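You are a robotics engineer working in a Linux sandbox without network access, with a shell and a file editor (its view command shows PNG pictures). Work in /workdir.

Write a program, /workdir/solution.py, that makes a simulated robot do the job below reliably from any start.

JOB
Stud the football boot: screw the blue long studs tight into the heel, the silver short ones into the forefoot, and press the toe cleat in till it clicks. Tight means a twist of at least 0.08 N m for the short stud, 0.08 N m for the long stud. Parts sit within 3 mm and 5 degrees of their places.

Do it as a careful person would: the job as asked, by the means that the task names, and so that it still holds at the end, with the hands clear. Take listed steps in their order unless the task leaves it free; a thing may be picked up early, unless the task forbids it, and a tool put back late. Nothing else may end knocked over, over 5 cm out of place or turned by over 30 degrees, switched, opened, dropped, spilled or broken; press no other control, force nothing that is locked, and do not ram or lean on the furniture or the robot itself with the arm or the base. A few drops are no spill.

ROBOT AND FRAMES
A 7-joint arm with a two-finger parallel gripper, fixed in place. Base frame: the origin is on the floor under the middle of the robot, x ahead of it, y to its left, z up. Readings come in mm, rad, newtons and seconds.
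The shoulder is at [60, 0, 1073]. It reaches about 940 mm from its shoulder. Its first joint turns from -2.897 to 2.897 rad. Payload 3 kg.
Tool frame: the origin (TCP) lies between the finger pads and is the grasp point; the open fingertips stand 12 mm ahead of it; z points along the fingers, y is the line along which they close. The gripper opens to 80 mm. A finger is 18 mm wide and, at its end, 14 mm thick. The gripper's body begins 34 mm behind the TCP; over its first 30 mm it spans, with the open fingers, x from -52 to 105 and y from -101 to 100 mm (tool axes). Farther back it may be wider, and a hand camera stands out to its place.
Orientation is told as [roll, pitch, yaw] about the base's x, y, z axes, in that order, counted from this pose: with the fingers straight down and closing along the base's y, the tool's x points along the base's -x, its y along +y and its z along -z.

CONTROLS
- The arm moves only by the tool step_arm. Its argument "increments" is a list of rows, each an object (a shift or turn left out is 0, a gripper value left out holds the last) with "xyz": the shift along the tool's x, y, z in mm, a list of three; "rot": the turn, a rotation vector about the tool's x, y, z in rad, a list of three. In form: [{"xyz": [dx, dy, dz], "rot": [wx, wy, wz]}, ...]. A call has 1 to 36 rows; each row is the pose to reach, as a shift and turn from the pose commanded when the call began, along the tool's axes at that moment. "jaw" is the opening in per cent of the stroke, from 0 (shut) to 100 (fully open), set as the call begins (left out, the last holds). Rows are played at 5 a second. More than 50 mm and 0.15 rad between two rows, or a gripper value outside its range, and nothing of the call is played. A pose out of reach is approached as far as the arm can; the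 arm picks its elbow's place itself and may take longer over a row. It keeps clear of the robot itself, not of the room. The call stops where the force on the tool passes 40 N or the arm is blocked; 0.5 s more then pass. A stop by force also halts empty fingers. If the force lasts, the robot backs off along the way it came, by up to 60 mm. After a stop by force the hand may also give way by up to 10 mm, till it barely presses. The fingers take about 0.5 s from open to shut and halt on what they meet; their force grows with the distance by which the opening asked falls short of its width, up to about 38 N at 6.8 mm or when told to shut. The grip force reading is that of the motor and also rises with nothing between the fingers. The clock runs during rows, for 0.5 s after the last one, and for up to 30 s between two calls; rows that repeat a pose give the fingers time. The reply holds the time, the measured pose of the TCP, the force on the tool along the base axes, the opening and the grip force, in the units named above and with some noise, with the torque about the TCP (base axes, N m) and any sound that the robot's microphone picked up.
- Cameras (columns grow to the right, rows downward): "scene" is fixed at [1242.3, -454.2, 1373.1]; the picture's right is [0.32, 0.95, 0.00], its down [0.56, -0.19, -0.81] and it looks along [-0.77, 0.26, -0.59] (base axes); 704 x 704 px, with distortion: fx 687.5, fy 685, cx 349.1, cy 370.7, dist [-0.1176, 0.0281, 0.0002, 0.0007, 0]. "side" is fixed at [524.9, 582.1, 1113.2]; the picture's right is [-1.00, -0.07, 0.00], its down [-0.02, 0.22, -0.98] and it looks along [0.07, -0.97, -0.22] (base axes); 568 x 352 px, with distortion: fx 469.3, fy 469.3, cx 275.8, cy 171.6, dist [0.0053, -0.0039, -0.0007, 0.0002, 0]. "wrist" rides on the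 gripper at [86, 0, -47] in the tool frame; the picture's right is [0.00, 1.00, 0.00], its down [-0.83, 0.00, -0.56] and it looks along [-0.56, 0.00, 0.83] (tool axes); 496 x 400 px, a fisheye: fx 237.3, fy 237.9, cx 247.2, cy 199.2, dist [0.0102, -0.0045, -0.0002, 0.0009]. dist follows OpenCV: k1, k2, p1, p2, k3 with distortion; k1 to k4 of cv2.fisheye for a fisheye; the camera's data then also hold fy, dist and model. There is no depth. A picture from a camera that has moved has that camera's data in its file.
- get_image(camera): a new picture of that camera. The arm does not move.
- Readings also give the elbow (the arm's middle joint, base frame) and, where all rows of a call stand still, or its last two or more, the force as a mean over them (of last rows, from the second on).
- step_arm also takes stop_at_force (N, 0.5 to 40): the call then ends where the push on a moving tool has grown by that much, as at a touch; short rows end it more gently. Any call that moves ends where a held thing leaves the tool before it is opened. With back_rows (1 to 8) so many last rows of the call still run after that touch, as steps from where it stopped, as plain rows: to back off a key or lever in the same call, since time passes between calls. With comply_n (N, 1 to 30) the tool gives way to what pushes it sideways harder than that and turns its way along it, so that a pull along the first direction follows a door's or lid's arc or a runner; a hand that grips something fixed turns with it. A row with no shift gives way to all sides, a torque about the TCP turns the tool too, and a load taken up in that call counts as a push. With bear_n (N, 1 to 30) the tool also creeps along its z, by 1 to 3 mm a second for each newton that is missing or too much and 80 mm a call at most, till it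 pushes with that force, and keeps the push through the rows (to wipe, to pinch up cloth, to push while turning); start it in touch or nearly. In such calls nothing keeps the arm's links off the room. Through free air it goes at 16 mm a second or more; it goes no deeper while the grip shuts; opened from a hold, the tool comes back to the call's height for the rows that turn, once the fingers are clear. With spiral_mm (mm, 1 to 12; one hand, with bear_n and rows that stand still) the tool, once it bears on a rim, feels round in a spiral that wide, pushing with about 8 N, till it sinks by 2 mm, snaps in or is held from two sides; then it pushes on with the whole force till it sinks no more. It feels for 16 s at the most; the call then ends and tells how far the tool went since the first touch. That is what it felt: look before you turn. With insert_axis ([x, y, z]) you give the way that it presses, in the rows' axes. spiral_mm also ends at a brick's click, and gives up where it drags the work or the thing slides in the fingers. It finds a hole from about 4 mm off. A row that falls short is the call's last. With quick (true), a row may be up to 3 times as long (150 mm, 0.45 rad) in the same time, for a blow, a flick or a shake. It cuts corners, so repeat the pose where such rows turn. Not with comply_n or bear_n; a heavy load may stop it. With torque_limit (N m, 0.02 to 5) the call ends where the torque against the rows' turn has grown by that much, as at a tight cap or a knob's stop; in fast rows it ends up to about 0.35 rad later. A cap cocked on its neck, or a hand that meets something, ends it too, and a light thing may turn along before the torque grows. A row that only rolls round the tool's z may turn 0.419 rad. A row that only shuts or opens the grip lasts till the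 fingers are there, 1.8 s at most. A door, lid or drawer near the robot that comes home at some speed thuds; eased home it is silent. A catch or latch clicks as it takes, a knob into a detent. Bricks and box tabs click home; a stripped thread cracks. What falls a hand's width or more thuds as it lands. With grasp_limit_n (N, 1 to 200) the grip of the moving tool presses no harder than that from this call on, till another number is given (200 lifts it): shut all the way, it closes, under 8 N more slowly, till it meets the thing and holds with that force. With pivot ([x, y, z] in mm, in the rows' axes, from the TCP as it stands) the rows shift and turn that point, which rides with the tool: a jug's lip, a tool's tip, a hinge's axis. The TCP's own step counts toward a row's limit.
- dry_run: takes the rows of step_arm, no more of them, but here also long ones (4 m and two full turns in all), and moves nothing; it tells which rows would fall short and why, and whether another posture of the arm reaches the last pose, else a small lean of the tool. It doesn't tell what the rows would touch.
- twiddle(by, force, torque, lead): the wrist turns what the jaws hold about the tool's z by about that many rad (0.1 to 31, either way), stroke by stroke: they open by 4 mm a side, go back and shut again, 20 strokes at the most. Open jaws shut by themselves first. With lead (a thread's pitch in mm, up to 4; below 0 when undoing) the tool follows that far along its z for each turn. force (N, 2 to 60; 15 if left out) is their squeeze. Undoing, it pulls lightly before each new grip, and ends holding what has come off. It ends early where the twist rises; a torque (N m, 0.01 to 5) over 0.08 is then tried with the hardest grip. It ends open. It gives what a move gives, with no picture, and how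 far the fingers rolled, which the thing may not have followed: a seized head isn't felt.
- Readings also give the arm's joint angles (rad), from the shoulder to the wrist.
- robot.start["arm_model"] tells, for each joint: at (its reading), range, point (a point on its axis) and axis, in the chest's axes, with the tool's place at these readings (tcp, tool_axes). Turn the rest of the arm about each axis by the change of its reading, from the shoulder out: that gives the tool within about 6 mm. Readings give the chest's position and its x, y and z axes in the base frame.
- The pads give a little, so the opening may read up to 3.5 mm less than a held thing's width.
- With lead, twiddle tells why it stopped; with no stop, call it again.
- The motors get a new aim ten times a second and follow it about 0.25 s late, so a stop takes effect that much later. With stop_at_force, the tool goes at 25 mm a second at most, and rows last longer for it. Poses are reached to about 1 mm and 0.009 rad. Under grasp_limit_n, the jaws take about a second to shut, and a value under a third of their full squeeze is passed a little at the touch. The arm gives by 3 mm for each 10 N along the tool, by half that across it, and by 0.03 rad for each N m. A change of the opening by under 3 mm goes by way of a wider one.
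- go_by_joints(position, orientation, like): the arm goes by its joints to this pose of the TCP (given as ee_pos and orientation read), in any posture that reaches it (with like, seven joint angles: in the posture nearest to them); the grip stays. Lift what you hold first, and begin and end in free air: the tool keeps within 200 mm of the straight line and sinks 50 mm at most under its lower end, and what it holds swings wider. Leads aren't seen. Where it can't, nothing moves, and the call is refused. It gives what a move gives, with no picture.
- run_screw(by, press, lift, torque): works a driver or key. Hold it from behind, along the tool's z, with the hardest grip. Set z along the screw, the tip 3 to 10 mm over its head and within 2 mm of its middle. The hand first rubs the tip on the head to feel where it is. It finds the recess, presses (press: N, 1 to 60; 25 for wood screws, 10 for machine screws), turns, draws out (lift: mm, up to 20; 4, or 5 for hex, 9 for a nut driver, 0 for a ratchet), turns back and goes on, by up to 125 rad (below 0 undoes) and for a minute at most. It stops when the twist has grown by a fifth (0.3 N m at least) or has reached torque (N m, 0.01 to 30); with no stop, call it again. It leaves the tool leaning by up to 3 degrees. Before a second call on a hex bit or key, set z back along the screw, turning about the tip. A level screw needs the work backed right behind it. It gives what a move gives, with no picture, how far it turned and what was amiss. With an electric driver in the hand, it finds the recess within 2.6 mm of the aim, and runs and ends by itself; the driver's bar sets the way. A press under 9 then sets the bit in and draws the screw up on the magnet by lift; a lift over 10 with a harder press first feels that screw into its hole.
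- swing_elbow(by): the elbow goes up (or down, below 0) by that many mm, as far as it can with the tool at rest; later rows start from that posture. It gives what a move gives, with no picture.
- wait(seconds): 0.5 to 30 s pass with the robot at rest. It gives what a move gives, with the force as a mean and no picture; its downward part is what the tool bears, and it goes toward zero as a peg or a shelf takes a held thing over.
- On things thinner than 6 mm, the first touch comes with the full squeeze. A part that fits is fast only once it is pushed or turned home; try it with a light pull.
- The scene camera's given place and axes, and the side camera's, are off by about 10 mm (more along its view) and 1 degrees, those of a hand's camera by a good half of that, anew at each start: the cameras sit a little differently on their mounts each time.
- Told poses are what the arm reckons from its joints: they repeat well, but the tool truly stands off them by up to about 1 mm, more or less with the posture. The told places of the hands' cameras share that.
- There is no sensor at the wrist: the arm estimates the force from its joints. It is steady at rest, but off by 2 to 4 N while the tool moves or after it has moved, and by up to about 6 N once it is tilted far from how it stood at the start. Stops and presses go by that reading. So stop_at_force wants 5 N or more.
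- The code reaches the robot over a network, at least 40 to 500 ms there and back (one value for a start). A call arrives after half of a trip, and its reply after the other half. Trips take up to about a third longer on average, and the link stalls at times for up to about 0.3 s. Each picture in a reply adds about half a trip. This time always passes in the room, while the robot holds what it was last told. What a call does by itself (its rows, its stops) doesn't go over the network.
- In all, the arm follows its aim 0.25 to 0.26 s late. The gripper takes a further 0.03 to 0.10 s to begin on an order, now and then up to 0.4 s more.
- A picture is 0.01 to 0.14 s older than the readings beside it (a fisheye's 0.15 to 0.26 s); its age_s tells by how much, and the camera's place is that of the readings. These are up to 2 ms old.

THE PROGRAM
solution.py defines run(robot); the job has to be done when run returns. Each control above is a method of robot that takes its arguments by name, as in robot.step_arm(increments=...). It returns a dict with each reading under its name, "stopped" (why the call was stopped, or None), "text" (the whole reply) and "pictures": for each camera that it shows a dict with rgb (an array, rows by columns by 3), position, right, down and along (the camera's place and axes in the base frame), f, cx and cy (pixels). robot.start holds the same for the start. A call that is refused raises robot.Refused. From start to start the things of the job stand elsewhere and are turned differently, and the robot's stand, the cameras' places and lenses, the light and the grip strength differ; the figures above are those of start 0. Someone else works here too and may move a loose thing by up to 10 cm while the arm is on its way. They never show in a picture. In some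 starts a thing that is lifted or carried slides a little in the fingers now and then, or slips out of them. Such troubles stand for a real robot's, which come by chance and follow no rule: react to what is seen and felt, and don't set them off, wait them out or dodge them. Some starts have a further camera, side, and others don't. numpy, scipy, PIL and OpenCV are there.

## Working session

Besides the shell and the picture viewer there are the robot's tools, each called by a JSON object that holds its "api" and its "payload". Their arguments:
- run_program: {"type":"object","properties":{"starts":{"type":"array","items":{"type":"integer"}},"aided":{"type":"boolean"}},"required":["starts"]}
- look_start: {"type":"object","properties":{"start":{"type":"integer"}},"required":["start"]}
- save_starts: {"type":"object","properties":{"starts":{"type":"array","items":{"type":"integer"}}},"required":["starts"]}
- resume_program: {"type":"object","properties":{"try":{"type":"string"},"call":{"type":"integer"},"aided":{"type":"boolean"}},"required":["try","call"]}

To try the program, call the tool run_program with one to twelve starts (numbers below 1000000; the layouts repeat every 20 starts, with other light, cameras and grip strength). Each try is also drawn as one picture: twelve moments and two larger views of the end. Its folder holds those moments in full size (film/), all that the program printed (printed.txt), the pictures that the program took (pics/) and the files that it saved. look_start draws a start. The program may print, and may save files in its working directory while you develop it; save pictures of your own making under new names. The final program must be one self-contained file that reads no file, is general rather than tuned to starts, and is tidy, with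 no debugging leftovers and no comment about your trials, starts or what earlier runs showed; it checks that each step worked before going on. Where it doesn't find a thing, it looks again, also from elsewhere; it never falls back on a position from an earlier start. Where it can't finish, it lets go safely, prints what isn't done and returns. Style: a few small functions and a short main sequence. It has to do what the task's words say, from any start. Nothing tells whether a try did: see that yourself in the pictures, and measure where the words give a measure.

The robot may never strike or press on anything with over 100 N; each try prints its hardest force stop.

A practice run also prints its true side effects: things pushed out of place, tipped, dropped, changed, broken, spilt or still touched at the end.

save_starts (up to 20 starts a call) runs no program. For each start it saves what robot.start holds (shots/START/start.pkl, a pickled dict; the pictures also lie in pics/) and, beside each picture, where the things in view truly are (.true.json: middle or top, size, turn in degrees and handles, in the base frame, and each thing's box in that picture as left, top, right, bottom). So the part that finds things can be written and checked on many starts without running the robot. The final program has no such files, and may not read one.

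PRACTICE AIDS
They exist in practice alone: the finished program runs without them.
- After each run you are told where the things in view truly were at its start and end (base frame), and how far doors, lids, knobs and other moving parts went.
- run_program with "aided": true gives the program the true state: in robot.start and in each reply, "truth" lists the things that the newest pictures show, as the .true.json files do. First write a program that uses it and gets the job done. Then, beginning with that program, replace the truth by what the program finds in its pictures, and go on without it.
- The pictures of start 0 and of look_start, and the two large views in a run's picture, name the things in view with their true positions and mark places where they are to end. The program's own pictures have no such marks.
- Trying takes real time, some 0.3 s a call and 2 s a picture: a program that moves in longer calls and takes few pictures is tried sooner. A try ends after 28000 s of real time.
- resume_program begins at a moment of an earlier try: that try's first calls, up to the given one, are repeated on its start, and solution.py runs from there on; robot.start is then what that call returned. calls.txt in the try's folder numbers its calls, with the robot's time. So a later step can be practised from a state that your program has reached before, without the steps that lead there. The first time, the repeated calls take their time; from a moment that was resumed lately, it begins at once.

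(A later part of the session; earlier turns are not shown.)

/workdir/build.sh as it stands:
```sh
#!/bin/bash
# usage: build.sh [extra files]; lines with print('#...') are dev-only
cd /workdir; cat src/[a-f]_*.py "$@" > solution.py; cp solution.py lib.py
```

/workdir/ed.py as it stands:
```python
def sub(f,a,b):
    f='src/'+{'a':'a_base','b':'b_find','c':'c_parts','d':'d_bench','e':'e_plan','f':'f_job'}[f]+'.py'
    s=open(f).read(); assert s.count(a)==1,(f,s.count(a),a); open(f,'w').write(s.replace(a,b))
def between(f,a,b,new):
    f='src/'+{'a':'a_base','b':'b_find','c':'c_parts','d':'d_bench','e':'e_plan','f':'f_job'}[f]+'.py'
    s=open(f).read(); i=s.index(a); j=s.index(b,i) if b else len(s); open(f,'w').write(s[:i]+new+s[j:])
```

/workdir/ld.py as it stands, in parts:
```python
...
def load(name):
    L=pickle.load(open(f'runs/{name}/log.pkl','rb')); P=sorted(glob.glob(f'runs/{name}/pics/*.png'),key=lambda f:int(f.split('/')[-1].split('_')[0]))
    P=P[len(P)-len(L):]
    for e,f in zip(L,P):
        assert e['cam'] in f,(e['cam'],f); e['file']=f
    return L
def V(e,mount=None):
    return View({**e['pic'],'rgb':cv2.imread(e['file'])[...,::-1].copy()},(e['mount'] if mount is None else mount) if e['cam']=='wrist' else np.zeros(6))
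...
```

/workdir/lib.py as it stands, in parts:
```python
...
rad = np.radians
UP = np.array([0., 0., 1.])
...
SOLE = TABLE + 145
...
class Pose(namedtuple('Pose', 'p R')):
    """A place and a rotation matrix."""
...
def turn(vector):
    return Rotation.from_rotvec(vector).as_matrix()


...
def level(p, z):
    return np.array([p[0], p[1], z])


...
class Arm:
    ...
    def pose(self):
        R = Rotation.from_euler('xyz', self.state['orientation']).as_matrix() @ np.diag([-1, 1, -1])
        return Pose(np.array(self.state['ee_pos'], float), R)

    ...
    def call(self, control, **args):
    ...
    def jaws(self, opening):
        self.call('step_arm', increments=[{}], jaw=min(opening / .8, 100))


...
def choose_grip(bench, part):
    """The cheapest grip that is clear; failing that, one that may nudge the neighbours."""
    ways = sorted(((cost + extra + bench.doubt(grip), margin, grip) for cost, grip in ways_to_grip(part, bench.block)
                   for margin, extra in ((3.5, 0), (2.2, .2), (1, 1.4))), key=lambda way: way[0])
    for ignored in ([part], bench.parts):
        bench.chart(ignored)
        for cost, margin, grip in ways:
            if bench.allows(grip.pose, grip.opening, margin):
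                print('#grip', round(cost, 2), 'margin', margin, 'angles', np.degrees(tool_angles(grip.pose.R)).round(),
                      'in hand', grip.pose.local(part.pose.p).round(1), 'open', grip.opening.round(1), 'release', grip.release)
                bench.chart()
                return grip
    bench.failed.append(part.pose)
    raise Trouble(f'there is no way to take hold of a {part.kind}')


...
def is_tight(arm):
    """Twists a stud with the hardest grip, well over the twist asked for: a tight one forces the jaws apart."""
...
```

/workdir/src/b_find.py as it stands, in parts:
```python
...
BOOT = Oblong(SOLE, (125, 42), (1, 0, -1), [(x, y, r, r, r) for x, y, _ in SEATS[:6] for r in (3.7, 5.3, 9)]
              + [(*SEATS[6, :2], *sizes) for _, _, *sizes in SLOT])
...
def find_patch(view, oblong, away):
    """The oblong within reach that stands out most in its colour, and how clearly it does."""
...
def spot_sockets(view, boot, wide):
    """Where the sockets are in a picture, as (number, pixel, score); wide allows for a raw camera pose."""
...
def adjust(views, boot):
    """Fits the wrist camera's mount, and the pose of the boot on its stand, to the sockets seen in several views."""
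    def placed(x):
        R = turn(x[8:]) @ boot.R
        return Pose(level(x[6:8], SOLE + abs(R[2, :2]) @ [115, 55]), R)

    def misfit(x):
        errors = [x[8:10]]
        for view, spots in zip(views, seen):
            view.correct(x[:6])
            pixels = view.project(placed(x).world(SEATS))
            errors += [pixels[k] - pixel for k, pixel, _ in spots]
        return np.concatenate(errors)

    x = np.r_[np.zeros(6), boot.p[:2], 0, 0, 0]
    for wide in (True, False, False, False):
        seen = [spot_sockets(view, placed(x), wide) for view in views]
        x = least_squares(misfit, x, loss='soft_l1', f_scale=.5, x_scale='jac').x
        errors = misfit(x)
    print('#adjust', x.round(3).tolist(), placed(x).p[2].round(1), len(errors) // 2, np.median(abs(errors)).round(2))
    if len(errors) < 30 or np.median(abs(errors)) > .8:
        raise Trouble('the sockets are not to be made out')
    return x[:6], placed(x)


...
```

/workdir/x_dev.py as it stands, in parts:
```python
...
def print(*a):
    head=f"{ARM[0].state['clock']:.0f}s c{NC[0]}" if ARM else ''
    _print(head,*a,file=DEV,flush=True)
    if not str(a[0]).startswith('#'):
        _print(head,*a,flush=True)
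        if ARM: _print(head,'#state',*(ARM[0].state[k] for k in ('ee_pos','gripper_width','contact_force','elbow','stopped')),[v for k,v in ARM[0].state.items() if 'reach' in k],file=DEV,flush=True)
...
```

```bash
cd /workdir && python3 - <<'E'
from ed import *
f='src/b_find.py'
sub(f,"return Pose(level(x[6:8], SOLE + abs(R[2, :2]) @ [115, 55]), R)","return Pose(level(x[6:8], SOLE + (np.hypot(R[2, :2], .001) - .001) @ [115, 55]), R)")
sub(f,"loss='soft_l1', f_scale=.5, x_scale='jac').x","loss='soft_l1', f_scale=3 if wide else .5, x_scale='jac').x")
sub(f,"if len(errors) < 30 or","if len(errors) < 50 or")
E
./build.sh; cat > t17.py <<'E'
from ld import *
import sys,lib
for s in sys.argv[1:]:
    L=load(s); cal=[V(x,np.zeros(6)) for x in L if x['who'].startswith('calibrate')][:8]
    if len(cal)<8: continue
    first=[x for x in L if x['who'].startswith('search_patch') and x['cam']=='wrist'][0]
    boot,_=find_patch(V(first,np.zeros(6)),BOOT,None)
    sc=[round(float(sum(s for view in cal[::2] for *_, s in spot_sockets(view, b, True))),1) for b in (boot, Pose(boot.p, turn(np.pi * UP) @ boot.R))]
    if sc[1]>sc[0]: boot=Pose(boot.p, turn(np.pi * UP) @ boot.R)
    print(s,sc,end=' ')
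    try: mount,boot=adjust(cal,boot)
    except Trouble as e: print(e)
    sys.stdout.flush()
E
(python3 t17.py $(ls runs | grep ^028) > o1.txt 2>&1 &  python3 t17.py $(ls runs | grep ^030) > o2.txt 2>&1; wait); cat o1.txt o2.txt | cut -c1-200
```

```text
028_start101 [20.7, 10.0] #adjust [-6.904, 4.174, 10.851, 0.0, 0.006, -0.001, 413.687, 446.15, -0.0, 0.002, -0.007] 865.2 43 0.29
028_start80 [8.3, 19.1] #adjust [6.115, 3.856, 11.986, 0.001, -0.0, -0.011, 746.563, -46.869, -0.0, -0.002, -0.016] 865.1 44 0.25
028_start82 [8.4, 20.3] #adjust [-2.056, 7.57, -1.717, 0.002, -0.004, 0.008, 433.383, -441.519, 0.001, -0.001, 0.013] 865.1 47 0.26
028_start85 [9.5, 20.1] #adjust [0.445, 0.892, 4.895, -0.014, 0.013, -0.006, 280.221, 629.629, 0.014, -0.001, 0.008] 866.6 44 0.46
028_start89 [19.5, 7.5] #adjust [10.336, -1.697, 5.984, -0.004, 0.001, 0.005, 35.106, 710.686, -0.001, -0.002, -0.045] 865.2 43 0.2
028_start92 [18.5, 6.9] #adjust [3.948, -1.52, -0.226, -0.004, -0.0, -0.001, 571.089, 525.006, -0.005, -0.001, -0.039] 865.6 45 0.36
028_start93 [23.4, 10.3] #adjust [4.898, -6.662, -3.982, -0.004, 0.003, -0.003, 455.511, 419.861, 0.0, -0.0, 0.05] 865.0 45 0.21
028_start94 [9.8, 22.1] #adjust [1.265, -2.314, -7.832, -0.007, 0.005, -0.002, 602.92, 486.693, 0.002, 0.0, -0.023] 865.2 44 0.18
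028_start95 [20.5, 8.7] #adjust [-0.951, 4.95, -1.675, -0.006, -0.007, 0.013, 535.094, 390.86, -0.008, 0.002, -0.061] 865.9 43 0.17
028_start96 [8.9, 20.3] #adjust [1.669, -4.844, 0.012, -0.002, -0.009, -0.007, 377.212, 554.94, -0.002, -0.005, -0.014] 865.7 46 0.22
028_start97 [20.7, 9.8] #adjust [-1.928, 0.656, 10.189, -0.006, 0.001, 0.016, 374.622, 641.776, 0.004, -0.002, -0.014] 865.6 43 0.28
028_start99 [21.0, 8.0] #adjust [1.998, -1.593, -0.536, 0.006, 0.011, -0.006, 34.458, 702.318, -0.001, 0.002, -0.021] 865.2 45 0.34
030_start102 [7.3, 18.7] #adjust [-27.017, 2.673, -14.437, -0.021, 0.169, -0.096, 430.958, -432.748, 0.044, -0.073, 0.18] 873.0 14 0.06
the sockets are not to be made out
030_start104 [9.0, 20.5] #adjust [2.021, 1.979, 5.37, -0.002, -0.001, -0.002, 554.001, -13.624, -0.003, -0.002, 0.037] 865.3 44 0.23
030_start105 [9.8, 19.5] #adjust [-2.592, 3.367, 11.462, 0.003, -0.002, -0.001, 279.356, 628.254, 0.012, -0.001, 0.001] 866.5 44 0.42
030_start106 [22.2, 9.1] #adjust [-0.703, 0.284, -7.665, -0.001, -0.001, 0.003, 26.544, 727.79, -0.001, -0.001, -0.065] 865.1 46 0.17
030_start107 [10.1, 21.7] #adjust [0.293, -3.721, 2.734, -0.002, 0.009, -0.001, 715.218, 91.101, -0.005, -0.0, -0.043] 865.6 43 0.21
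030_start108 [20.1, 7.7] #adjust [0.136, 8.596, 1.175, 0.002, -0.003, -0.001, 467.883, 570.381, -0.002, 0.002, -0.023] 865.3 44 0.22
030_start110 [8.4, 20.2] #adjust [0.63, -6.194, -2.173, -0.009, 0.003, -0.002, 501.603, 427.249, 0.002, 0.002, 0.01] 865.1 47 0.4
030_start111 [20.9, 7.7] #adjust [-2.459, -1.693, -8.471, -0.006, 0.006, 0.016, 148.925, 676.223, 0.013, -0.001, -0.075] 866.6 47 0.17
030_start113 [22.9, 10.2] #adjust [0.58, -1.357, 5.878, 0.01, 0.004, -0.002, 455.416, 419.501, 0.003, 0.0, -0.053] 865.2 45 0.24
030_start114 [10.8, 22.1] #adjust [-1.927, 3.591, 8.199, -0.005, 0.017, -0.007, 600.206, 485.961, 0.003, 0.005, -0.009] 865.6 43 0.24
030_start117 [20.2, 9.0] #adjust [0.397, 1.735, 11.126, -0.013, 0.002, 0.004, 373.36, 640.113, 0.001, 0.005, -0.011] 865.6 42 0.36Traceback (most recent call last):
  File "<stdin>", line 3, in <module>
  File "/workdir/ed.py", line 2, in sub
    f='src/'+{'a':'a_base','b':'b_find','c':'c_parts','d':'d_bench','e':'e_plan','f':'f_job'}[f]+'.py'
             ~~~~~~~~~~~~~~~~~~~~~~~~~~~~~~~~~~~~~~~~~~~~~~~~~~~~~~~~~~~~~~~~~~~~~~~~~~~~~~~~^^^
KeyError: 'src/b_find.py'
```

```bash
cd /workdir && cat ed.py; python3 - <<'E'
from ed import *
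f='b'
sub(f,"return Pose(level(x[6:8], SOLE + abs(R[2, :2]) @ [115, 55]), R)","return Pose(level(x[6:8], SOLE + (np.hypot(R[2, :2], .001) - .001) @ [115, 55]), R)")
sub(f,"loss='soft_l1', f_scale=.5, x_scale='jac').x","loss='soft_l1', f_scale=3 if wide else .5, x_scale='jac').x")
sub(f,"if len(errors) < 30 or","if len(errors) < 50 or")
E
./build.sh; (python3 t17.py $(ls runs | grep ^028) > o1.txt 2>&1 &  python3 t17.py $(ls runs | grep ^030) > o2.txt 2>&1; wait); cat o1.txt o2.txt | cut -c1-200
```

```text
def sub(f,a,b):
    f='src/'+{'a':'a_base','b':'b_find','c':'c_parts','d':'d_bench','e':'e_plan','f':'f_job'}[f]+'.py'
    s=open(f).read(); assert s.count(a)==1,(f,s.count(a),a); open(f,'w').write(s.replace(a,b))
def between(f,a,b,new):
    f='src/'+{'a':'a_base','b':'b_find','c':'c_parts','d':'d_bench','e':'e_plan','f':'f_job'}[f]+'.py'
    s=open(f).read(); i=s.index(a); j=s.index(b,i) if b else len(s); open(f,'w').write(s[:i]+new+s[j:])
028_start101 [20.7, 10.0] #adjust [-6.901, 4.116, 10.936, 0.0, 0.006, -0.001, 413.687, 446.15, -0.0, 0.002, -0.007] 865.1 43 0.29
028_start80 [8.3, 19.1] #adjust [6.113, 3.828, 12.03, 0.001, -0.0, -0.011, 746.563, -46.869, -0.0, -0.002, -0.016] 865.1 44 0.25
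028_start82 [8.4, 20.3] #adjust [-2.056, 7.548, -1.684, 0.002, -0.004, 0.008, 433.383, -441.519, 0.001, -0.001, 0.013] 865.0 47 0.26
028_start85 [9.5, 20.1] #adjust [0.456, 0.831, 4.981, -0.014, 0.013, -0.006, 280.221, 629.628, 0.014, -0.001, 0.008] 866.5 44 0.47
028_start89 [19.5, 7.5] #adjust [10.337, -1.742, 6.078, -0.004, 0.001, 0.005, 35.108, 710.686, -0.0, -0.002, -0.045] 865.1 43 0.19
028_start92 [18.5, 6.9] #adjust [3.943, -1.59, -0.122, -0.004, -0.0, -0.001, 571.088, 525.006, -0.005, -0.001, -0.039] 865.5 45 0.37
028_start93 [23.4, 10.3] #adjust [4.899, -6.68, -3.955, -0.004, 0.003, -0.003, 455.511, 419.861, 0.0, -0.0, 0.049] 865.0 45 0.21
028_start94 [9.8, 22.1] #adjust [1.243, -2.369, -7.757, -0.007, 0.006, -0.002, 602.915, 486.696, 0.002, -0.0, -0.023] 865.1 44 0.18
028_start95 [20.5, 8.7] #adjust [-0.956, 4.867, -1.547, -0.006, -0.007, 0.013, 535.096, 390.861, -0.008, 0.002, -0.061] 865.7 43 0.18
028_start96 [8.9, 20.3] #adjust [1.672, -4.924, 0.131, -0.002, -0.009, -0.007, 377.212, 554.941, -0.002, -0.005, -0.014] 865.5 46 0.22
028_start97 [20.7, 9.8] #adjust [-1.896, 0.581, 10.298, -0.006, 0.001, 0.017, 374.624, 641.775, 0.004, -0.002, -0.014] 865.4 43 0.28
028_start99 [21.0, 8.0] #adjust [1.998, -1.655, -0.445, 0.006, 0.011, -0.006, 34.459, 702.318, -0.001, 0.002, -0.021] 865.1 45 0.34
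030_start102 [7.3, 18.7] #adjust [-2.833, 6.299, -5.853, -0.008, 0.01, -0.008, 432.456, -441.898, -0.0, 0.004, 0.018] 865.3 47 0.18
030_start104 [9.0, 20.5] #adjust [2.021, 1.911, 5.469, -0.002, -0.001, -0.002, 554.0, -13.624, -0.003, -0.002, 0.037] 865.2 44 0.23
030_start105 [9.8, 19.5] #adjust [-2.596, 3.287, 11.579, 0.003, -0.002, -0.001, 279.355, 628.254, 0.012, -0.001, 0.001] 866.3 44 0.42
030_start106 [22.2, 9.1] #adjust [-0.703, 0.251, -7.615, -0.001, -0.001, 0.003, 26.544, 727.79, -0.001, -0.001, -0.065] 865.0 46 0.17
030_start107 [10.1, 21.7] #adjust [0.299, -3.801, 2.855, -0.002, 0.009, -0.001, 715.218, 91.1, -0.005, -0.0, -0.043] 865.5 43 0.21
030_start108 [20.1, 7.7] #adjust [0.125, 8.552, 1.258, 0.002, -0.003, -0.001, 467.881, 570.382, -0.002, 0.002, -0.023] 865.2 44 0.23
030_start110 [8.4, 20.2] #adjust [0.63, -6.229, -2.123, -0.009, 0.003, -0.002, 501.603, 427.248, 0.002, 0.002, 0.01] 865.1 47 0.4
030_start111 [20.9, 7.7] #adjust [-2.454, -1.778, -8.342, -0.006, 0.006, 0.016, 148.925, 676.223, 0.013, -0.001, -0.075] 866.4 47 0.17
030_start113 [22.9, 10.2] #adjust [0.581, -1.404, 5.946, 0.01, 0.004, -0.002, 455.416, 419.501, 0.003, 0.0, -0.053] 865.1 45 0.24
030_start114 [10.8, 22.1] #adjust [-1.926, 3.508, 8.321, -0.005, 0.017, -0.007, 600.206, 485.96, 0.003, 0.005, -0.009] 865.5 43 0.25
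030_start117 [20.2, 9.0] #adjust [0.389, 1.654, 11.242, -0.013, 0.002, 0.004, 373.359, 640.114, 0.001, 0.005, -0.01] 865.4 42 0.36
```

```bash
cd /workdir && ls runs | tail -8; for d in runs/03[1-3]*; do echo $d; cat $d/dev.txt | cut -c1-260 | tail -30; done; cat x_exp.py | head -60
```

```text
030_start110
030_start111
030_start113
030_start114
030_start117
030_start119
032_start114
033_start114
runs/032_start114
runs/033_start114
def run(robot):
    arm=bare_arm(robot); p=arm.pose.p-.8*UP
    def flats():
        h=bearing(arm.pose.R[:,0]); spin(arm,wrap(h-rad(stud(robot)['yaw']+30),period=np.pi/3)); arm.settle(Pose(p,arm.pose.R))
    def undo():
        flats(); arm.jaws(0)
        T=[round(float(np.dot(spin(arm,-.02)['wrist_torque'],arm.pose.R[:,2])),2) for _ in range(7)]
        print('undo',T,np.mean(T[1:]).round(2),stud(robot)['yaw'])
    arm.settle(Pose(p,arm.pose.R@turn(-rad(60)*UP))); print(is_tight(arm),stud(robot)['yaw'],arm.pose.p-p)
    undo(); spin(arm,-1.5); arm.jaws(27); print('loose',stud(robot)['yaw'])
    spin(arm,-.4); print(is_tight(arm),stud(robot)['yaw'])
    arm.call('step_arm',increments=[{}],grasp_limit_n=23)
    for k in range(2):
        spin(arm,-.6); arm.settle(Pose(p,arm.pose.R)); print('weak',is_tight(arm),stud(robot)['yaw'])
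    arm.call('step_arm',increments=[{}],grasp_limit_n=200); undo()cat: runs/032_start114/dev.txt: No such file or directory
cat: runs/033_start114/dev.txt: No such file or directory
```

```bash
cd /workdir && for d in runs/03[2-3]*; do echo $d; cat $d/printed.txt | cut -c1-260 | tail -40; done; cat x_res.py
```

```text
runs/032_start114
{'name': 'long stud', 'centre': [693.0, 506.0, 871.0], 'size': [16.0, 19.0, 24.0], 'yaw': -109.0, 'tilt': 0, 'foot_top_z': [860.0, 883.0]} [0.548, 1.117, 0.258, 0.833, -0.237, 1.145, -0.934] [-0.25, 0.04, 0.0]
open [-0.41, -0.04, -0.01] -79.2
shut 15.1 42.4 [-0.43, -0.09, 0.03] -109.0
-0.025 -77.8 stud -108.0 w 15.1 T 0.198 
-0.025 -76.4 stud -107.0 w 15.1 T 0.269 
-0.025 -75.0 stud -106.0 w 15.1 T 0.15 
-0.025 -73.6 stud -104.0 w 15.1 T 0.256 
-0.025 -72.2 stud -103.0 w 15.1 T 0.181 
-0.025 -70.8 stud -101.0 w 15.1 T 0.132 
-0.025 -69.3 stud -100.0 w 15.1 T -0.016 
-0.025 -67.6 stud -98.0 w 15.1 T 0.108 
0.03 -68.9 stud -99.0 w 15.1 T -0.027 
0.03 -70.9 stud -101.0 w 15.1 T 0.004 
0.03 -72.4 stud -103.0 w 15.1 T -0.046 
0.03 -74.3 stud -104.0 w 15.1 T 0.027 
0.03 -75.6 stud -106.0 w 15.1 T -0.013 
0.03 -77.5 stud -107.0 w 15.1 T -0.0 
0.03 -79.0 stud -109.0 w 15.1 T -0.092 
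0.03 -80.6 stud -109.0 w 15.1 T -0.148 
0.03 -82.3 stud -109.0 w 15.4 T -0.169 
0.03 -83.8 stud -109.0 w 15.1 T -0.253 
0.03 -85.6 stud -109.0 w 15.4 T -0.314 
0.03 -87.4 stud -109.0 w 15.7 T -0.263 
0.03 -89.3 stud -109.0 w 15.9 T -0.214 
0.03 -90.8 stud -109.0 w 16.2 T -0.18 
0.03 -92.8 stud -109.0 w 16.5 T -0.134 
0.03 -94.2 stud -109.0 w 16.5 T -0.135 
0.03 -95.9 stud -109.0 w 16.8 T -0.177 
0.03 -98.0 stud -109.0 w 16.8 T -0.26 
0.03 -99.6 stud -109.0 w 16.8 T -0.282 
0.03 -101.5 stud -109.0 w 17.1 T -0.25 
0.03 -103.0 stud -109.0 w 17.1 T -0.233 
0.03 -104.9 stud -109.0 w 17.1 T -0.195 
runs/033_start114
#tight [15.4, 17.1, 17.4, 16.2, 15.4] [-0.32, -0.0, 0.11, -0.46] 42.0
True -109.0 [ 0.1 -0.4 -0.7]
undo [0.24, 0.16, 0.08, 0.06, 0.06, 0.09, 0.16] 0.1 -102.0
loose -20.0
#tight [17.1, 17.1, 17.1, 17.1, 17.1] [0.01, 0.02, 0.04, 0.13] 42.1
False -80.0
#tight [15.7, 15.7, 15.7, 16.8, 17.7] [0.03, 0.03, -0.11, -0.06] 23.7
weak True -109.0
#tight [15.9, 16.5, 17.7, 17.4, 15.9] [-0.13, -0.08, -0.01, 0.15] 19.4
weak True -109.0
undo [0.17, 0.29, 0.29, 0.22, 0.18, 0.08, 0.2] 0.21 -102.0

def bare_arm(robot):
    arm=Arm.__new__(Arm); arm.robot,arm.state,arm.mount,arm.clicked=robot,robot.start,np.zeros(6),False; return arm
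def stud(robot):
    t=[x for x in robot.get_image(camera='wrist')['truth'] if 'stud' in x['name'] and x['centre'][2]>860]
    return t[0] if t else dict(yaw=np.nan,centre=None)
def spin(arm,a,**k):
    n=int(abs(a)/.14)+1
    return arm.call('step_arm',increments=[dict(rot=[0,0,a*(i+1)/n]) for i in range(n)],**k)
```

```bash
cd /workdir && python3 - <<'E'
from ed import *
between('f','def is_tight','def screw_in','''def is_tight(arm):
    """Twists a stud with the hardest grip, well over the twist asked for: a tight one forces the jaws apart."""
    arm.jaws(0)
    widths = [arm.width]
    while len(widths) < 6 and arm.width < min(widths) + .8:
        arm.call('step_arm', increments=[dict(rot=[0, 0, rad(angle)]) for angle in (4, 8, 12)])
        widths.append(arm.width)
        print('#twist', round(float(np.dot(arm.state['wrist_torque'], arm.pose.R[:, 2])), 2))
    print('#tight', widths, arm.state['gripper_force'])
    arm.jaws(27)
    return widths[-1] >= min(widths) + .8


''')
E
./build.sh; python3 chk.py; ./build.sh x_dev.py; cat src/[a-f]_*.py > lib.py; cat chk.py; cat lg.sh
```

```text
unused ['_', 'run']
long lines [842]
# poor man's undefined-name check
import ast,sys,builtins,symtable
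src=open('solution.py').read(); top=symtable.symtable(src,'s','exec')
g={s.get_name() for s in top.get_symbols() if s.is_assigned() or s.is_imported() or s.is_namespace()}|set(dir(builtins))
used=set()
def walk(t):
    for s in t.get_symbols():
        if s.is_referenced() and (s.is_global() or t is top):
            used.add(s.get_name())
            if s.get_name() not in g: print('undefined',s.get_name(),'in',t.get_name())
    for c in t.get_children(): walk(c)
walk(top); print('unused',sorted(g-used-set(dir(builtins))))
print('long lines',[i+1 for i,l in enumerate(src.split('\n')) if len(l)>120 and "print('#" not in l][:20])
#!/bin/bash
# lg.sh run_start from_call to_call
awk -v a=$2 -v b=$3 '{c=substr($2,2)+0} c>=a && c<=b' runs/$1/dev.txt | grep -Ev '#(hue|spots|oblong|block)' | awk '!/#seen/ || $NF>0.5' | sed -e 's/stopped in row [0-9]*: //' -e 's/; the commanded.*one//' -e 's/the twist at the wrist rose to the torque asked for/TORQ/' -e 's/  */ /g' | cut -d' ' -f2- | cut -c1-${4:-150}
```

```bash
cd /workdir && ./build.sh && sed -n 842p solution.py
```

```text
                      'in hand', grip.pose.local(part.pose.p).round(1), 'open', grip.opening.round(1), 'release', grip.release)
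```

```bash
cd /workdir && python3 - <<'E'
from ed import *
sub('e',""".round(),
                      'in hand',""",""".round(), 'in hand',""")
E
./build.sh; python3 chk.py; ./build.sh x_dev.py; cat src/[a-f]_*.py > lib.py; rm -rf src_034; cp -r src src_034
```

```text
unused ['_', 'run']
long lines []
```

{"api": "run_program", "payload": {"starts": [120,122,125,128,129,131,132,133,134,135,136,139], "aided": true}}

```text
start 120: the program ran to its end; ended at 1786 s after 454 calls; force stops 0; side effects: none; picture: runs/034_start120/film.png
truly, at the start (base frame, mm): football boot middle [746.0, -48.0, 792.0], turned -103.0 degrees; short stud middle [734.0, -434.0, 729.0], turned 177.0 degrees; short stud middle [611.0, -408.0, 729.0], turned 46.0 degrees; short stud middle [648.0, -450.0, 740.0], turned -90.0 degrees; short stud middle [637.0, -546.0, 729.0], turned 72.0 degrees; long stud middle [731.0, -341.0, 732.0], turned -158.0 degrees; long stud middle [744.0, -473.0, 728.0], turned -110.0 degrees; toe cleat middle [649.0, -356.0, 746.0], turned 14.0 degrees
truly, at the end (base frame, mm): football boot middle [746.0, -48.0, 792.0], turned -104.0 degrees; short stud middle [773.0, -73.0, 869.0], turned -94.0 degrees; short stud middle [765.0, -127.0, 869.0], turned 34.0 degrees; short stud middle [697.0, -111.0, 869.0], turned 20.0 degrees; short stud middle [708.0, -58.0, 869.0], turned 143.0 degrees; long stud middle [792.0, 33.0, 871.0], turned -27.0 degrees; long stud middle [741.0, 45.0, 871.0], turned 35.0 degrees; toe cleat middle [725.0, -157.0, 869.0], turned -104.0 degrees; stud block middle [670.0, -430.0, 731.0], turned -90.0 degrees; bamboo lacing stick middle [920.0, 25.0, 722.0], turned 65.0 degrees; cream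 polishing rag middle [1072.0, -233.0, 726.0], its own corners [[993.0, -207.0, 723.0], [995.0, -209.0, 729.0], [1144.0, -197.0, 729.0], [1142.0, -194.0, 723.0]], 55% lying open
truly, parts that move: shoe cleaner spray trigger turns from 0 (shut) to 20 (open) degrees: -0 at the start, -0 to -0 on the way, -0 at the end
1784s c453 The boot is studded.
1786s c454 real 3032 cpu 124 MB 196

start 122: the program ran to its end; ended at 1639 s after 374 calls; force stops 0; side effects: none; picture: runs/034_start122/film.png
truly, at the start (base frame, mm): football boot middle [433.0, -441.0, 792.0], turned -41.0 degrees; short stud middle [297.0, -551.0, 729.0], turned 13.0 degrees; short stud middle [156.0, -693.0, 729.0], turned -73.0 degrees; short stud middle [98.0, -622.0, 729.0], turned -106.0 degrees; short stud middle [206.0, -688.0, 729.0], turned -106.0 degrees; long stud middle [263.0, -574.0, 742.0], turned -135.0 degrees; long stud middle [198.0, -509.0, 728.0], turned 82.0 degrees; toe cleat middle [183.0, -602.0, 746.0], turned -81.0 degrees; stud block middle [205.0, -601.0, 731.0], turned -135.0 degrees
truly, at the end (base frame, mm): football boot middle [432.0, -441.0, 792.0], turned -41.0 degrees; short stud middle [468.0, -428.0, 869.0], turned -78.0 degrees; short stud middle [512.0, -460.0, 869.0], turned 160.0 degrees; short stud middle [465.0, -513.0, 869.0], turned 39.0 degrees; short stud middle [423.0, -479.0, 869.0], turned -117.0 degrees; long stud middle [382.0, -362.0, 871.0], turned -18.0 degrees; long stud middle [348.0, -402.0, 871.0], turned -143.0 degrees; toe cleat middle [519.0, -509.0, 869.0], turned 139.0 degrees; bamboo lacing stick middle [704.0, -456.0, 722.0], turned 20.0 degrees; cream polishing rag middle [629.0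, -746.0, 726.0], its own corners [[592.0, -672.0, 723.0], [592.0, -674.0, 729.0], [705.0, -771.0, 729.0], [706.0, -767.0, 723.0]], 55% lying open; black canvas shoe middle [725.0, -699.0, 764.0], turned 124.0 degrees; stud block middle [205.0, -601.0, 731.0], turned -135.0 degrees; white sneaker middle [874.0, -457.0, 773.0], turned -99.0 degrees; black canvas shoe middle [833.0, -678.0, 764.0], turned -51.0 degrees
truly, parts that move: shoe cleaner spray trigger turns from 0 (shut) to 20 (open) degrees: -0 at the start, -0 to -0 on the way, -0 at the end
1637s c373 The boot is studded.
1638s c374 real 2799 cpu 122 MB 193

start 125: the program ran to its end; ended at 2535 s after 767 calls; force stops 2, the hardest at 40 N; side effects: none; picture: runs/034_start125/film.png
truly, at the start (base frame, mm): football boot middle [280.0, 630.0, 794.0], turned -96.0 degrees; short stud middle [480.0, 322.0, 729.0], turned -177.0 degrees; short stud middle [335.0, 334.0, 729.0], turned -82.0 degrees; short stud middle [308.0, 360.0, 729.0], turned 117.0 degrees; short stud middle [408.0, 441.0, 729.0], turned -3.0 degrees; long stud middle [361.0, 464.0, 732.0], turned 170.0 degrees; long stud middle [400.0, 247.0, 732.0], turned 87.0 degrees; toe cleat middle [434.0, 382.0, 746.0], turned 28.0 degrees; stud block middle [389.0, 365.0, 731.0], turned -40.0 degrees
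truly, at the end (base frame, mm): football boot middle [281.0, 629.0, 792.0], turned -96.0 degrees; short stud middle [242.0, 560.0, 869.0], turned -18.0 degrees; short stud middle [312.0, 607.0, 869.0], turned -65.0 degrees; short stud middle [245.0, 614.0, 869.0], turned 44.0 degrees; short stud middle [311.0, 553.0, 869.0], turned 36.0 degrees; long stud middle [263.0, 721.0, 871.0], turned -75.0 degrees; long stud middle [316.0, 715.0, 871.0], turned 40.0 degrees; toe cleat middle [276.0, 518.0, 869.0], turned -95.0 degrees; stud block middle [389.0, 365.0, 731.0], turned -40.0 degrees; bamboo lacing stick middle [230.0, 846.0, 722.0], turned 117.0 degrees; shoe cleaner spray trigger middle [665.0, 338.0, 900.0], turned to -0.0 degrees (shut 0.0, open 20.0); cream polishing rag middle [534.0, 770.0, 726.0], its own corners [[460.0, 733.0, 723.0], [462.0, 733.0, 729.0], [559.0, 847.0, 729.0], [555.0, 847.0, 723.0]], 55% lying open; sponge middle [636.0, 424.0, 736.0]
truly, parts that move: shoe cleaner spray trigger turns from 0 (shut) to 20 (open) degrees: -0 at the start, -0 to -0 on the way, -0 at the end
663s c189 Setback: the stud did not screw tight.
1410s c387 Setback: the hand met something or lost what it held.
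1956s c557 Setback: the hand met something or lost what it held.
2063s c614 Setback: the hand met something or lost what it held.
2533s c766 The boot is studded.
2535s c767 real 3902 cpu 273 MB 208

start 128: the program ran to its end; ended at 2005 s after 513 calls; force stops 0; side effects: none; picture: runs/034_start128/film.png
truly, at the start (base frame, mm): football boot middle [467.0, 572.0, 792.0], turned 125.0 degrees; short stud middle [668.0, 182.0, 729.0], turned 142.0 degrees; short stud middle [639.0, 218.0, 729.0], turned -3.0 degrees; short stud middle [640.0, 390.0, 729.0], turned 8.0 degrees; short stud middle [623.0, 347.0, 729.0], turned -161.0 degrees; long stud middle [673.0, 332.0, 742.0], turned -48.0 degrees; long stud middle [606.0, 270.0, 728.0], turned 14.0 degrees; toe cleat middle [773.0, 243.0, 746.0], turned -5.0 degrees
truly, at the end (base frame, mm): football boot middle [467.0, 572.0, 792.0], turned 125.0 degrees; short stud middle [395.0, 610.0, 869.0], turned -29.0 degrees; short stud middle [429.0, 568.0, 869.0], turned 146.0 degrees; short stud middle [485.0, 607.0, 869.0], turned 84.0 degrees; short stud middle [452.0, 650.0, 869.0], turned -90.0 degrees; long stud middle [496.0, 483.0, 871.0], turned -163.0 degrees; long stud middle [540.0, 513.0, 871.0], turned -102.0 degrees; toe cleat middle [399.0, 659.0, 869.0], turned -55.0 degrees; bamboo lacing stick middle [527.0, 774.0, 722.0], turned 110.0 degrees; white sneaker middle [527.0, 944.0, 773.0], turned -9.0 degrees; striped lace middle [482.0, 973.0, 750.0]
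truly, parts that move: shoe cleaner spray trigger turns from 0 (shut) to 20 (open) degrees: -0 at the start, -0 to -0 on the way, -0 at the end
1180s c278 Setback: the hand met something or lost what it held.
2002s c512 The boot is studded.
2005s c513 real 3287 cpu 162 MB 200

start 129: the program ran to its end; ended at 2290 s after 706 calls; force stops 0; side effects: none; picture: runs/034_start129/film.png
truly, at the start (base frame, mm): football boot middle [35.0, 710.0, 792.0], turned 129.0 degrees; short stud middle [276.0, 727.0, 729.0], turned -24.0 degrees; short stud middle [496.0, 651.0, 728.0], turned 32.0 degrees; short stud middle [408.0, 645.0, 740.0], turned 0.0 degrees; short stud middle [261.0, 643.0, 729.0], turned 47.0 degrees; long stud middle [353.0, 734.0, 732.0], turned 77.0 degrees; long stud middle [394.0, 597.0, 728.0], turned 34.0 degrees; toe cleat middle [460.0, 728.0, 730.0], turned -175.0 degrees
truly, at the end (base frame, mm): football boot middle [34.0, 709.0, 792.0], turned 130.0 degrees; short stud middle [-41.0, 741.0, 869.0], turned 126.0 degrees; short stud middle [13.0, 785.0, 869.0], turned 124.0 degrees; short stud middle [49.0, 745.0, 869.0], turned -59.0 degrees; short stud middle [-3.0, 702.0, 869.0], turned -115.0 degrees; long stud middle [112.0, 657.0, 871.0], turned -4.0 degrees; long stud middle [71.0, 623.0, 871.0], turned 118.0 degrees; toe cleat middle [-41.0, 790.0, 869.0], turned 130.0 degrees; bamboo lacing stick middle [-75.0, 920.0, 722.0], turned 155.0 degrees; white sneaker middle [-195.0, 1041.0, 773.0], turned 36.0 degrees; striped lace middle [-247.0, 1029.0, 750.0]; black canvas shoe middle [81.0, 1107.0, 764.0], turned -101.0 degrees
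truly, parts that move: shoe cleaner spray trigger turns from 0 (shut) to 20 (open) degrees: -0 at the start, -0 to -0 on the way, -0 at the end
1167s c364 Setback: the hand met something or lost what it held.
2141s c632 Setback: the seat for the toe cleat is not free where it was.
2288s c705 The boot is studded.
2290s c706 real 3592 cpu 244 MB 207

start 131: the program ran to its end; ended at 1679 s after 399 calls; force stops 0; side effects: none; picture: runs/034_start131/film.png
truly, at the start (base frame, mm): football boot middle [150.0, 678.0, 794.0], turned 74.0 degrees; short stud middle [216.0, 454.0, 729.0], turned -90.0 degrees; short stud middle [413.0, 406.0, 729.0], turned -32.0 degrees; short stud middle [327.0, 329.0, 729.0], turned -98.0 degrees; short stud middle [286.0, 520.0, 729.0], turned 37.0 degrees; long stud middle [228.0, 416.0, 732.0], turned -38.0 degrees; long stud middle [263.0, 392.0, 732.0], turned 17.0 degrees; toe cleat middle [298.0, 480.0, 746.0], turned -77.0 degrees; shoe cleaner spray trigger middle [594.0, 409.0, 900.0], turned to -0.0 degrees (shut 0.0, open 20.0); shoe cleaner spray middle [622.0, 396.0, 832.0], turned -25.0 degrees
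truly, at the end (base frame, mm): football boot middle [149.0, 680.0, 792.0], turned 75.0 degrees; short stud middle [122.0, 706.0, 869.0], turned -4.0 degrees; short stud middle [187.0, 688.0, 869.0], turned -11.0 degrees; short stud middle [132.0, 760.0, 869.0], turned -125.0 degrees; short stud middle [199.0, 741.0, 869.0], turned -10.0 degrees; long stud middle [100.0, 600.0, 871.0], turned -3.0 degrees; long stud middle [151.0, 586.0, 871.0], turned -127.0 degrees; toe cleat middle [172.0, 788.0, 869.0], turned 75.0 degrees; bamboo lacing stick middle [207.0, 858.0, 722.0], turned 114.0 degrees; black canvas shoe middle [416.0, 937.0, 764.0], turned -146.0 degrees; cream polishing rag middle [463.0, 841.0, 726.0], its own corners [[389.0, 804.0, 723.0], [392.0, 804.0, 729.0], [488.0, 917.0, 729.0], [485.0, 918.0, 723.0]], 55% lying open; white sneaker middle [174.0, 1086.0, 773.0], turned -9.0 degrees; striped lace middle [128.0, 1114.0, 750.0]; black canvas shoe middle [395.0, 1045.0, 764.0], turned 39.0 degrees; stud block middle [318.0, 417.0, 731.0], turned -45.0 degrees
truly, parts that move: shoe cleaner spray trigger turns from 0 (shut) to 20 (open) degrees: -0 at the start, -0 to -0 on the way, -0 at the end
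1543s c333 Setback: the seat for the toe cleat is not free where it was.
1677s c398 The boot is studded.
1679s c399 real 2953 cpu 116 MB 204

start 132: the program ran to its end; ended at 1790 s after 446 calls; force stops 0; side effects: none; picture: runs/034_start132/film.png
truly, at the start (base frame, mm): football boot middle [572.0, 524.0, 792.0], turned 105.0 degrees; short stud middle [857.0, 239.0, 729.0], turned -90.0 degrees; short stud middle [786.0, 315.0, 729.0], turned -140.0 degrees; short stud middle [657.0, 336.0, 729.0], turned -16.0 degrees; short stud middle [806.0, 195.0, 729.0], turned -87.0 degrees; long stud middle [709.0, 228.0, 732.0], turned -101.0 degrees; long stud middle [666.0, 270.0, 732.0], turned -158.0 degrees; toe cleat middle [728.0, 307.0, 746.0], turned -133.0 degrees
truly, at the end (base frame, mm): football boot middle [571.0, 524.0, 792.0], turned 105.0 degrees; short stud middle [583.0, 602.0, 869.0], turned -161.0 degrees; short stud middle [516.0, 584.0, 869.0], turned 82.0 degrees; short stud middle [534.0, 533.0, 869.0], turned -101.0 degrees; short stud middle [599.0, 551.0, 869.0], turned 16.0 degrees; long stud middle [620.0, 445.0, 871.0], turned -110.0 degrees; long stud middle [569.0, 431.0, 871.0], turned -170.0 degrees; toe cleat middle [536.0, 629.0, 869.0], turned -74.0 degrees; bamboo lacing stick middle [598.0, 774.0, 722.0], turned 110.0 degrees; white sneaker middle [598.0, 944.0, 773.0], turned -9.0 degrees; striped lace middle [553.0, 973.0, 750.0]; black canvas shoe middle [840.0, 796.0, 764.0], turned -146.0 degrees
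truly, parts that move: shoe cleaner spray trigger turns from 0 (shut) to 20 (open) degrees: -0 at the start, -0 to -0 on the way, -0 at the end
1027s c231 Setback: the hand met something or lost what it held.
1788s c445 The boot is studded.
1790s c446 real 3065 cpu 159 MB 201

start 133: the program ran to its end; ended at 2166 s after 549 calls; force stops 0; side effects: none; picture: runs/034_start133/film.png
truly, at the start (base frame, mm): football boot middle [457.0, 419.0, 792.0], turned 9.0 degrees; short stud middle [589.0, 129.0, 729.0], turned 156.0 degrees; short stud middle [655.0, 254.0, 729.0], turned -141.0 degrees; short stud middle [532.0, 208.0, 729.0], turned 32.0 degrees; short stud middle [660.0, 67.0, 729.0], turned -76.0 degrees; long stud middle [581.0, 267.0, 728.0], turned -44.0 degrees; long stud middle [680.0, 214.0, 732.0], turned 32.0 degrees; toe cleat middle [747.0, 180.0, 730.0], turned -81.0 degrees; bamboo lacing stick middle [492.0, 668.0, 722.0], turned 110.0 degrees
truly, at the end (base frame, mm): football boot middle [457.0, 419.0, 792.0], turned 9.0 degrees; short stud middle [523.0, 467.0, 869.0], turned 134.0 degrees; short stud middle [533.0, 398.0, 869.0], turned 71.0 degrees; short stud middle [470.0, 454.0, 869.0], turned 76.0 degrees; short stud middle [480.0, 388.0, 869.0], turned -106.0 degrees; long stud middle [372.0, 379.0, 871.0], turned -38.0 degrees; long stud middle [364.0, 432.0, 871.0], turned 23.0 degrees; toe cleat middle [565.0, 441.0, 869.0], turned 9.0 degrees; stud block middle [636.0, 170.0, 731.0], turned -45.0 degrees; bamboo lacing stick middle [492.0, 668.0, 722.0], turned 110.0 degrees; cream polishing rag middle [781.0, 593.0, 726.0], its own corners [[707.0, 556.0, 723.0], [710.0, 557.0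, 729.0], [806.0, 670.0, 729.0], [803.0, 670.0, 723.0]], 55% lying open; black canvas shoe middle [734.0, 690.0, 764.0], turned -146.0 degrees; sponge middle [884.0, 247.0, 736.0]; shoe cleaner spray trigger middle [913.0, 161.0, 900.0], turned to -0.0 degrees (shut 0.0, open 20.0); brown dusting brush middle [948.0, 403.0, 737.0], turned 43.0 degrees
truly, parts that move: shoe cleaner spray trigger turns from 0 (shut) to 20 (open) degrees: -0 at the start, -0 to -0 on the way, -0 at the end
2164s c548 The boot is studded.
2166s c549 real 3425 cpu 164 MB 197

start 134: the program ran to its end; ended at 1585 s after 372 calls; force stops 0; side effects: none; picture: runs/034_start134/film.png
truly, at the start (base frame, mm): football boot middle [602.0, 486.0, 792.0], turned -151.0 degrees; short stud middle [738.0, 218.0, 729.0], turned -90.0 degrees; short stud middle [899.0, 236.0, 728.0], turned 168.0 degrees; short stud middle [682.0, 252.0, 729.0], turned 29.0 degrees; short stud middle [673.0, 351.0, 729.0], turned 149.0 degrees; long stud middle [727.0, 379.0, 732.0], turned 167.0 degrees; long stud middle [765.0, 306.0, 742.0], turned -46.0 degrees; toe cleat middle [767.0, 185.0, 730.0], turned 123.0 degrees
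truly, at the end (base frame, mm): football boot middle [602.0, 485.0, 792.0], turned -151.0 degrees; short stud middle [523.0, 478.0, 869.0], turned -105.0 degrees; short stud middle [569.0, 506.0, 869.0], turned -42.0 degrees; short stud middle [557.0, 417.0, 869.0], turned 11.0 degrees; short stud middle [601.0, 447.0, 869.0], turned -169.0 degrees; long stud middle [667.0, 552.0, 871.0], turned 72.0 degrees; long stud middle [693.0, 505.0, 871.0], turned -112.0 degrees; toe cleat middle [508.0, 426.0, 869.0], turned -151.0 degrees; stud block middle [764.0, 277.0, 731.0], turned -46.0 degrees; bamboo lacing stick middle [598.0, 774.0, 722.0], turned 110.0 degrees
truly, parts that move: shoe cleaner spray trigger turns from 0 (shut) to 20 (open) degrees: -0 at the start, -0 to -0 on the way, -0 at the end
1584s c371 The boot is studded.
1585s c372 real 2763 cpu 105 MB 198

start 135: the program ran to its end; ended at 1731 s after 440 calls; force stops 0; side effects: none; picture: runs/034_start135/film.png
truly, at the start (base frame, mm): football boot middle [535.0, 393.0, 792.0], turned 21.0 degrees; short stud middle [719.0, 229.0, 729.0], turned -158.0 degrees; short stud middle [756.0, 207.0, 729.0], turned 139.0 degrees; short stud middle [638.0, 164.0, 729.0], turned 104.0 degrees; short stud middle [861.0, 107.0, 729.0], turned -91.0 degrees; long stud middle [668.0, 206.0, 728.0], turned 139.0 degrees; long stud middle [799.0, 168.0, 732.0], turned 138.0 degrees; toe cleat middle [824.0, 156.0, 726.0], turned 139.0 degrees
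truly, at the end (base frame, mm): football boot middle [534.0, 393.0, 792.0], turned 21.0 degrees; short stud middle [614.0, 389.0, 869.0], turned -57.0 degrees; short stud middle [589.0, 454.0, 869.0], turned 131.0 degrees; short stud middle [540.0, 430.0, 869.0], turned 14.0 degrees; short stud middle [564.0, 367.0, 869.0], turned -52.0 degrees; long stud middle [460.0, 336.0, 871.0], turned 10.0 degrees; long stud middle [441.0, 386.0, 871.0], turned 14.0 degrees; toe cleat middle [635.0, 438.0, 869.0], turned 22.0 degrees; bamboo lacing stick middle [598.0, 633.0, 722.0], turned 110.0 degrees; cream polishing rag middle [887.0, 558.0, 726.0], its own corners [[813.0, 521.0, 723.0], [816.0, 521.0, 729.0], [912.0, 634.0, 729.0], [909.0, 635.0, 723.0]], 55% lying open; black canvas shoe middle [840.0, 654.0, 764.0], turned -146.0 degrees; stud block middle [741.0, 125.0, 731.0], turned -48.0 degrees; white sneaker middle [598.0, 803.0, 773.0], turned -9.0 degrees
truly, parts that move: shoe cleaner spray trigger turns from 0 (shut) to 20 (open) degrees: -0 at the start, -0 to -0 on the way, -0 at the end
1729s c439 The boot is studded.
1731s c440 real 2982 cpu 124 MB 198

start 136: the program ran to its end; ended at 1766 s after 445 calls; force stops 0; side effects: none; picture: runs/034_start136/film.png
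truly, at the start (base frame, mm): football boot middle [376.0, 555.0, 792.0], turned -73.0 degrees; short stud middle [535.0, 478.0, 729.0], turned -56.0 degrees; short stud middle [606.0, 403.0, 740.0], turned -12.0 degrees; short stud middle [645.0, 394.0, 740.0], turned -12.0 degrees; short stud middle [528.0, 357.0, 729.0], turned 69.0 degrees; long stud middle [612.0, 357.0, 732.0], turned -92.0 degrees; long stud middle [664.0, 483.0, 728.0], turned 60.0 degrees; toe cleat middle [768.0, 473.0, 726.0], turned -171.0 degrees
truly, at the end (base frame, mm): football boot middle [376.0, 554.0, 792.0], turned -73.0 degrees; short stud middle [367.0, 475.0, 869.0], turned -93.0 degrees; short stud middle [349.0, 526.0, 869.0], turned 31.0 degrees; short stud middle [413.0, 546.0, 869.0], turned 27.0 degrees; short stud middle [434.0, 496.0, 869.0], turned 142.0 degrees; long stud middle [375.0, 647.0, 871.0], turned -86.0 degrees; long stud middle [324.0, 632.0, 871.0], turned 38.0 degrees; toe cleat middle [415.0, 450.0, 869.0], turned 107.0 degrees; stud block middle [630.0, 420.0, 731.0], turned -12.0 degrees; bamboo lacing stick middle [175.0, 670.0, 722.0], turned 155.0 degrees; shoe cleaner spray trigger middle [831.0, 610.0, 900.0], turned to -0.0 degrees (shut 0.0, open 20.0)
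truly, parts that move: shoe cleaner spray trigger turns from 0 (shut) to 20 (open) degrees: -0 at the start, -0 to -0 on the way, -0 at the end
1764s c444 The boot is studded.
1766s c445 real 3085 cpu 122 MB 198

start 139: the program ran to its end; ended at 1992 s after 566 calls; force stops 1, the hardest at 40 N; side effects: none; picture: runs/034_start139/film.png
truly, at the start (base frame, mm): football boot middle [35.0, 702.0, 792.0], turned 58.0 degrees; short stud middle [114.0, 561.0, 729.0], turned 23.0 degrees; short stud middle [288.0, 466.0, 729.0], turned -75.0 degrees; short stud middle [216.0, 386.0, 729.0], turned 13.0 degrees; short stud middle [253.0, 419.0, 729.0], turned -15.0 degrees; long stud middle [179.0, 589.0, 728.0], turned 94.0 degrees; long stud middle [79.0, 506.0, 732.0], turned -121.0 degrees; toe cleat middle [281.0, 531.0, 730.0], turned -69.0 degrees; stud block middle [177.0, 488.0, 731.0], turned -45.0 degrees
truly, at the end (base frame, mm): football boot middle [35.0, 702.0, 792.0], turned 58.0 degrees; short stud middle [101.0, 746.0, 869.0], turned -5.0 degrees; short stud middle [42.0, 783.0, 869.0], turned 1.0 degrees; short stud middle [17.0, 735.0, 869.0], turned 3.0 degrees; short stud middle [74.0, 699.0, 869.0], turned -61.0 degrees; long stud middle [10.0, 612.0, 871.0], turned -54.0 degrees; long stud middle [-35.0, 640.0, 871.0], turned 128.0 degrees; toe cleat middle [88.0, 799.0, 869.0], turned -122.0 degrees; bamboo lacing stick middle [32.0, 986.0, 722.0], turned 110.0 degrees; cream polishing rag middle [321.0, 911.0, 726.0], its own corners [[247.0, 874.0, 723.0], [250.0, 875.0, 729.0], [346.0, 988.0, 729.0], [343.0, 989.0, 723.0]], 55% lying open; black canvas shoe middle [274.0, 1008.0, 764.0],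 turned -146.0 degrees; stud block middle [177.0, 488.0, 731.0], turned -45.0 degrees; black canvas shoe middle [253.0, 1116.0, 764.0], turned 39.0 degrees; white sneaker middle [32.0, 1157.0, 773.0], turned -9.0 degrees; brown dusting brush middle [488.0, 721.0, 737.0], turned 43.0 degrees; sponge middle [424.0, 566.0, 736.0]
truly, parts that move: shoe cleaner spray trigger turns from 0 (shut) to 20 (open) degrees: -0 at the start, -0 to -0 on the way, -0 at the end
1715s c422 Setback: the hand met something or lost what it held.
1990s c565 The boot is studded.
1992s c566 real 3312 cpu 137 MB 198
```

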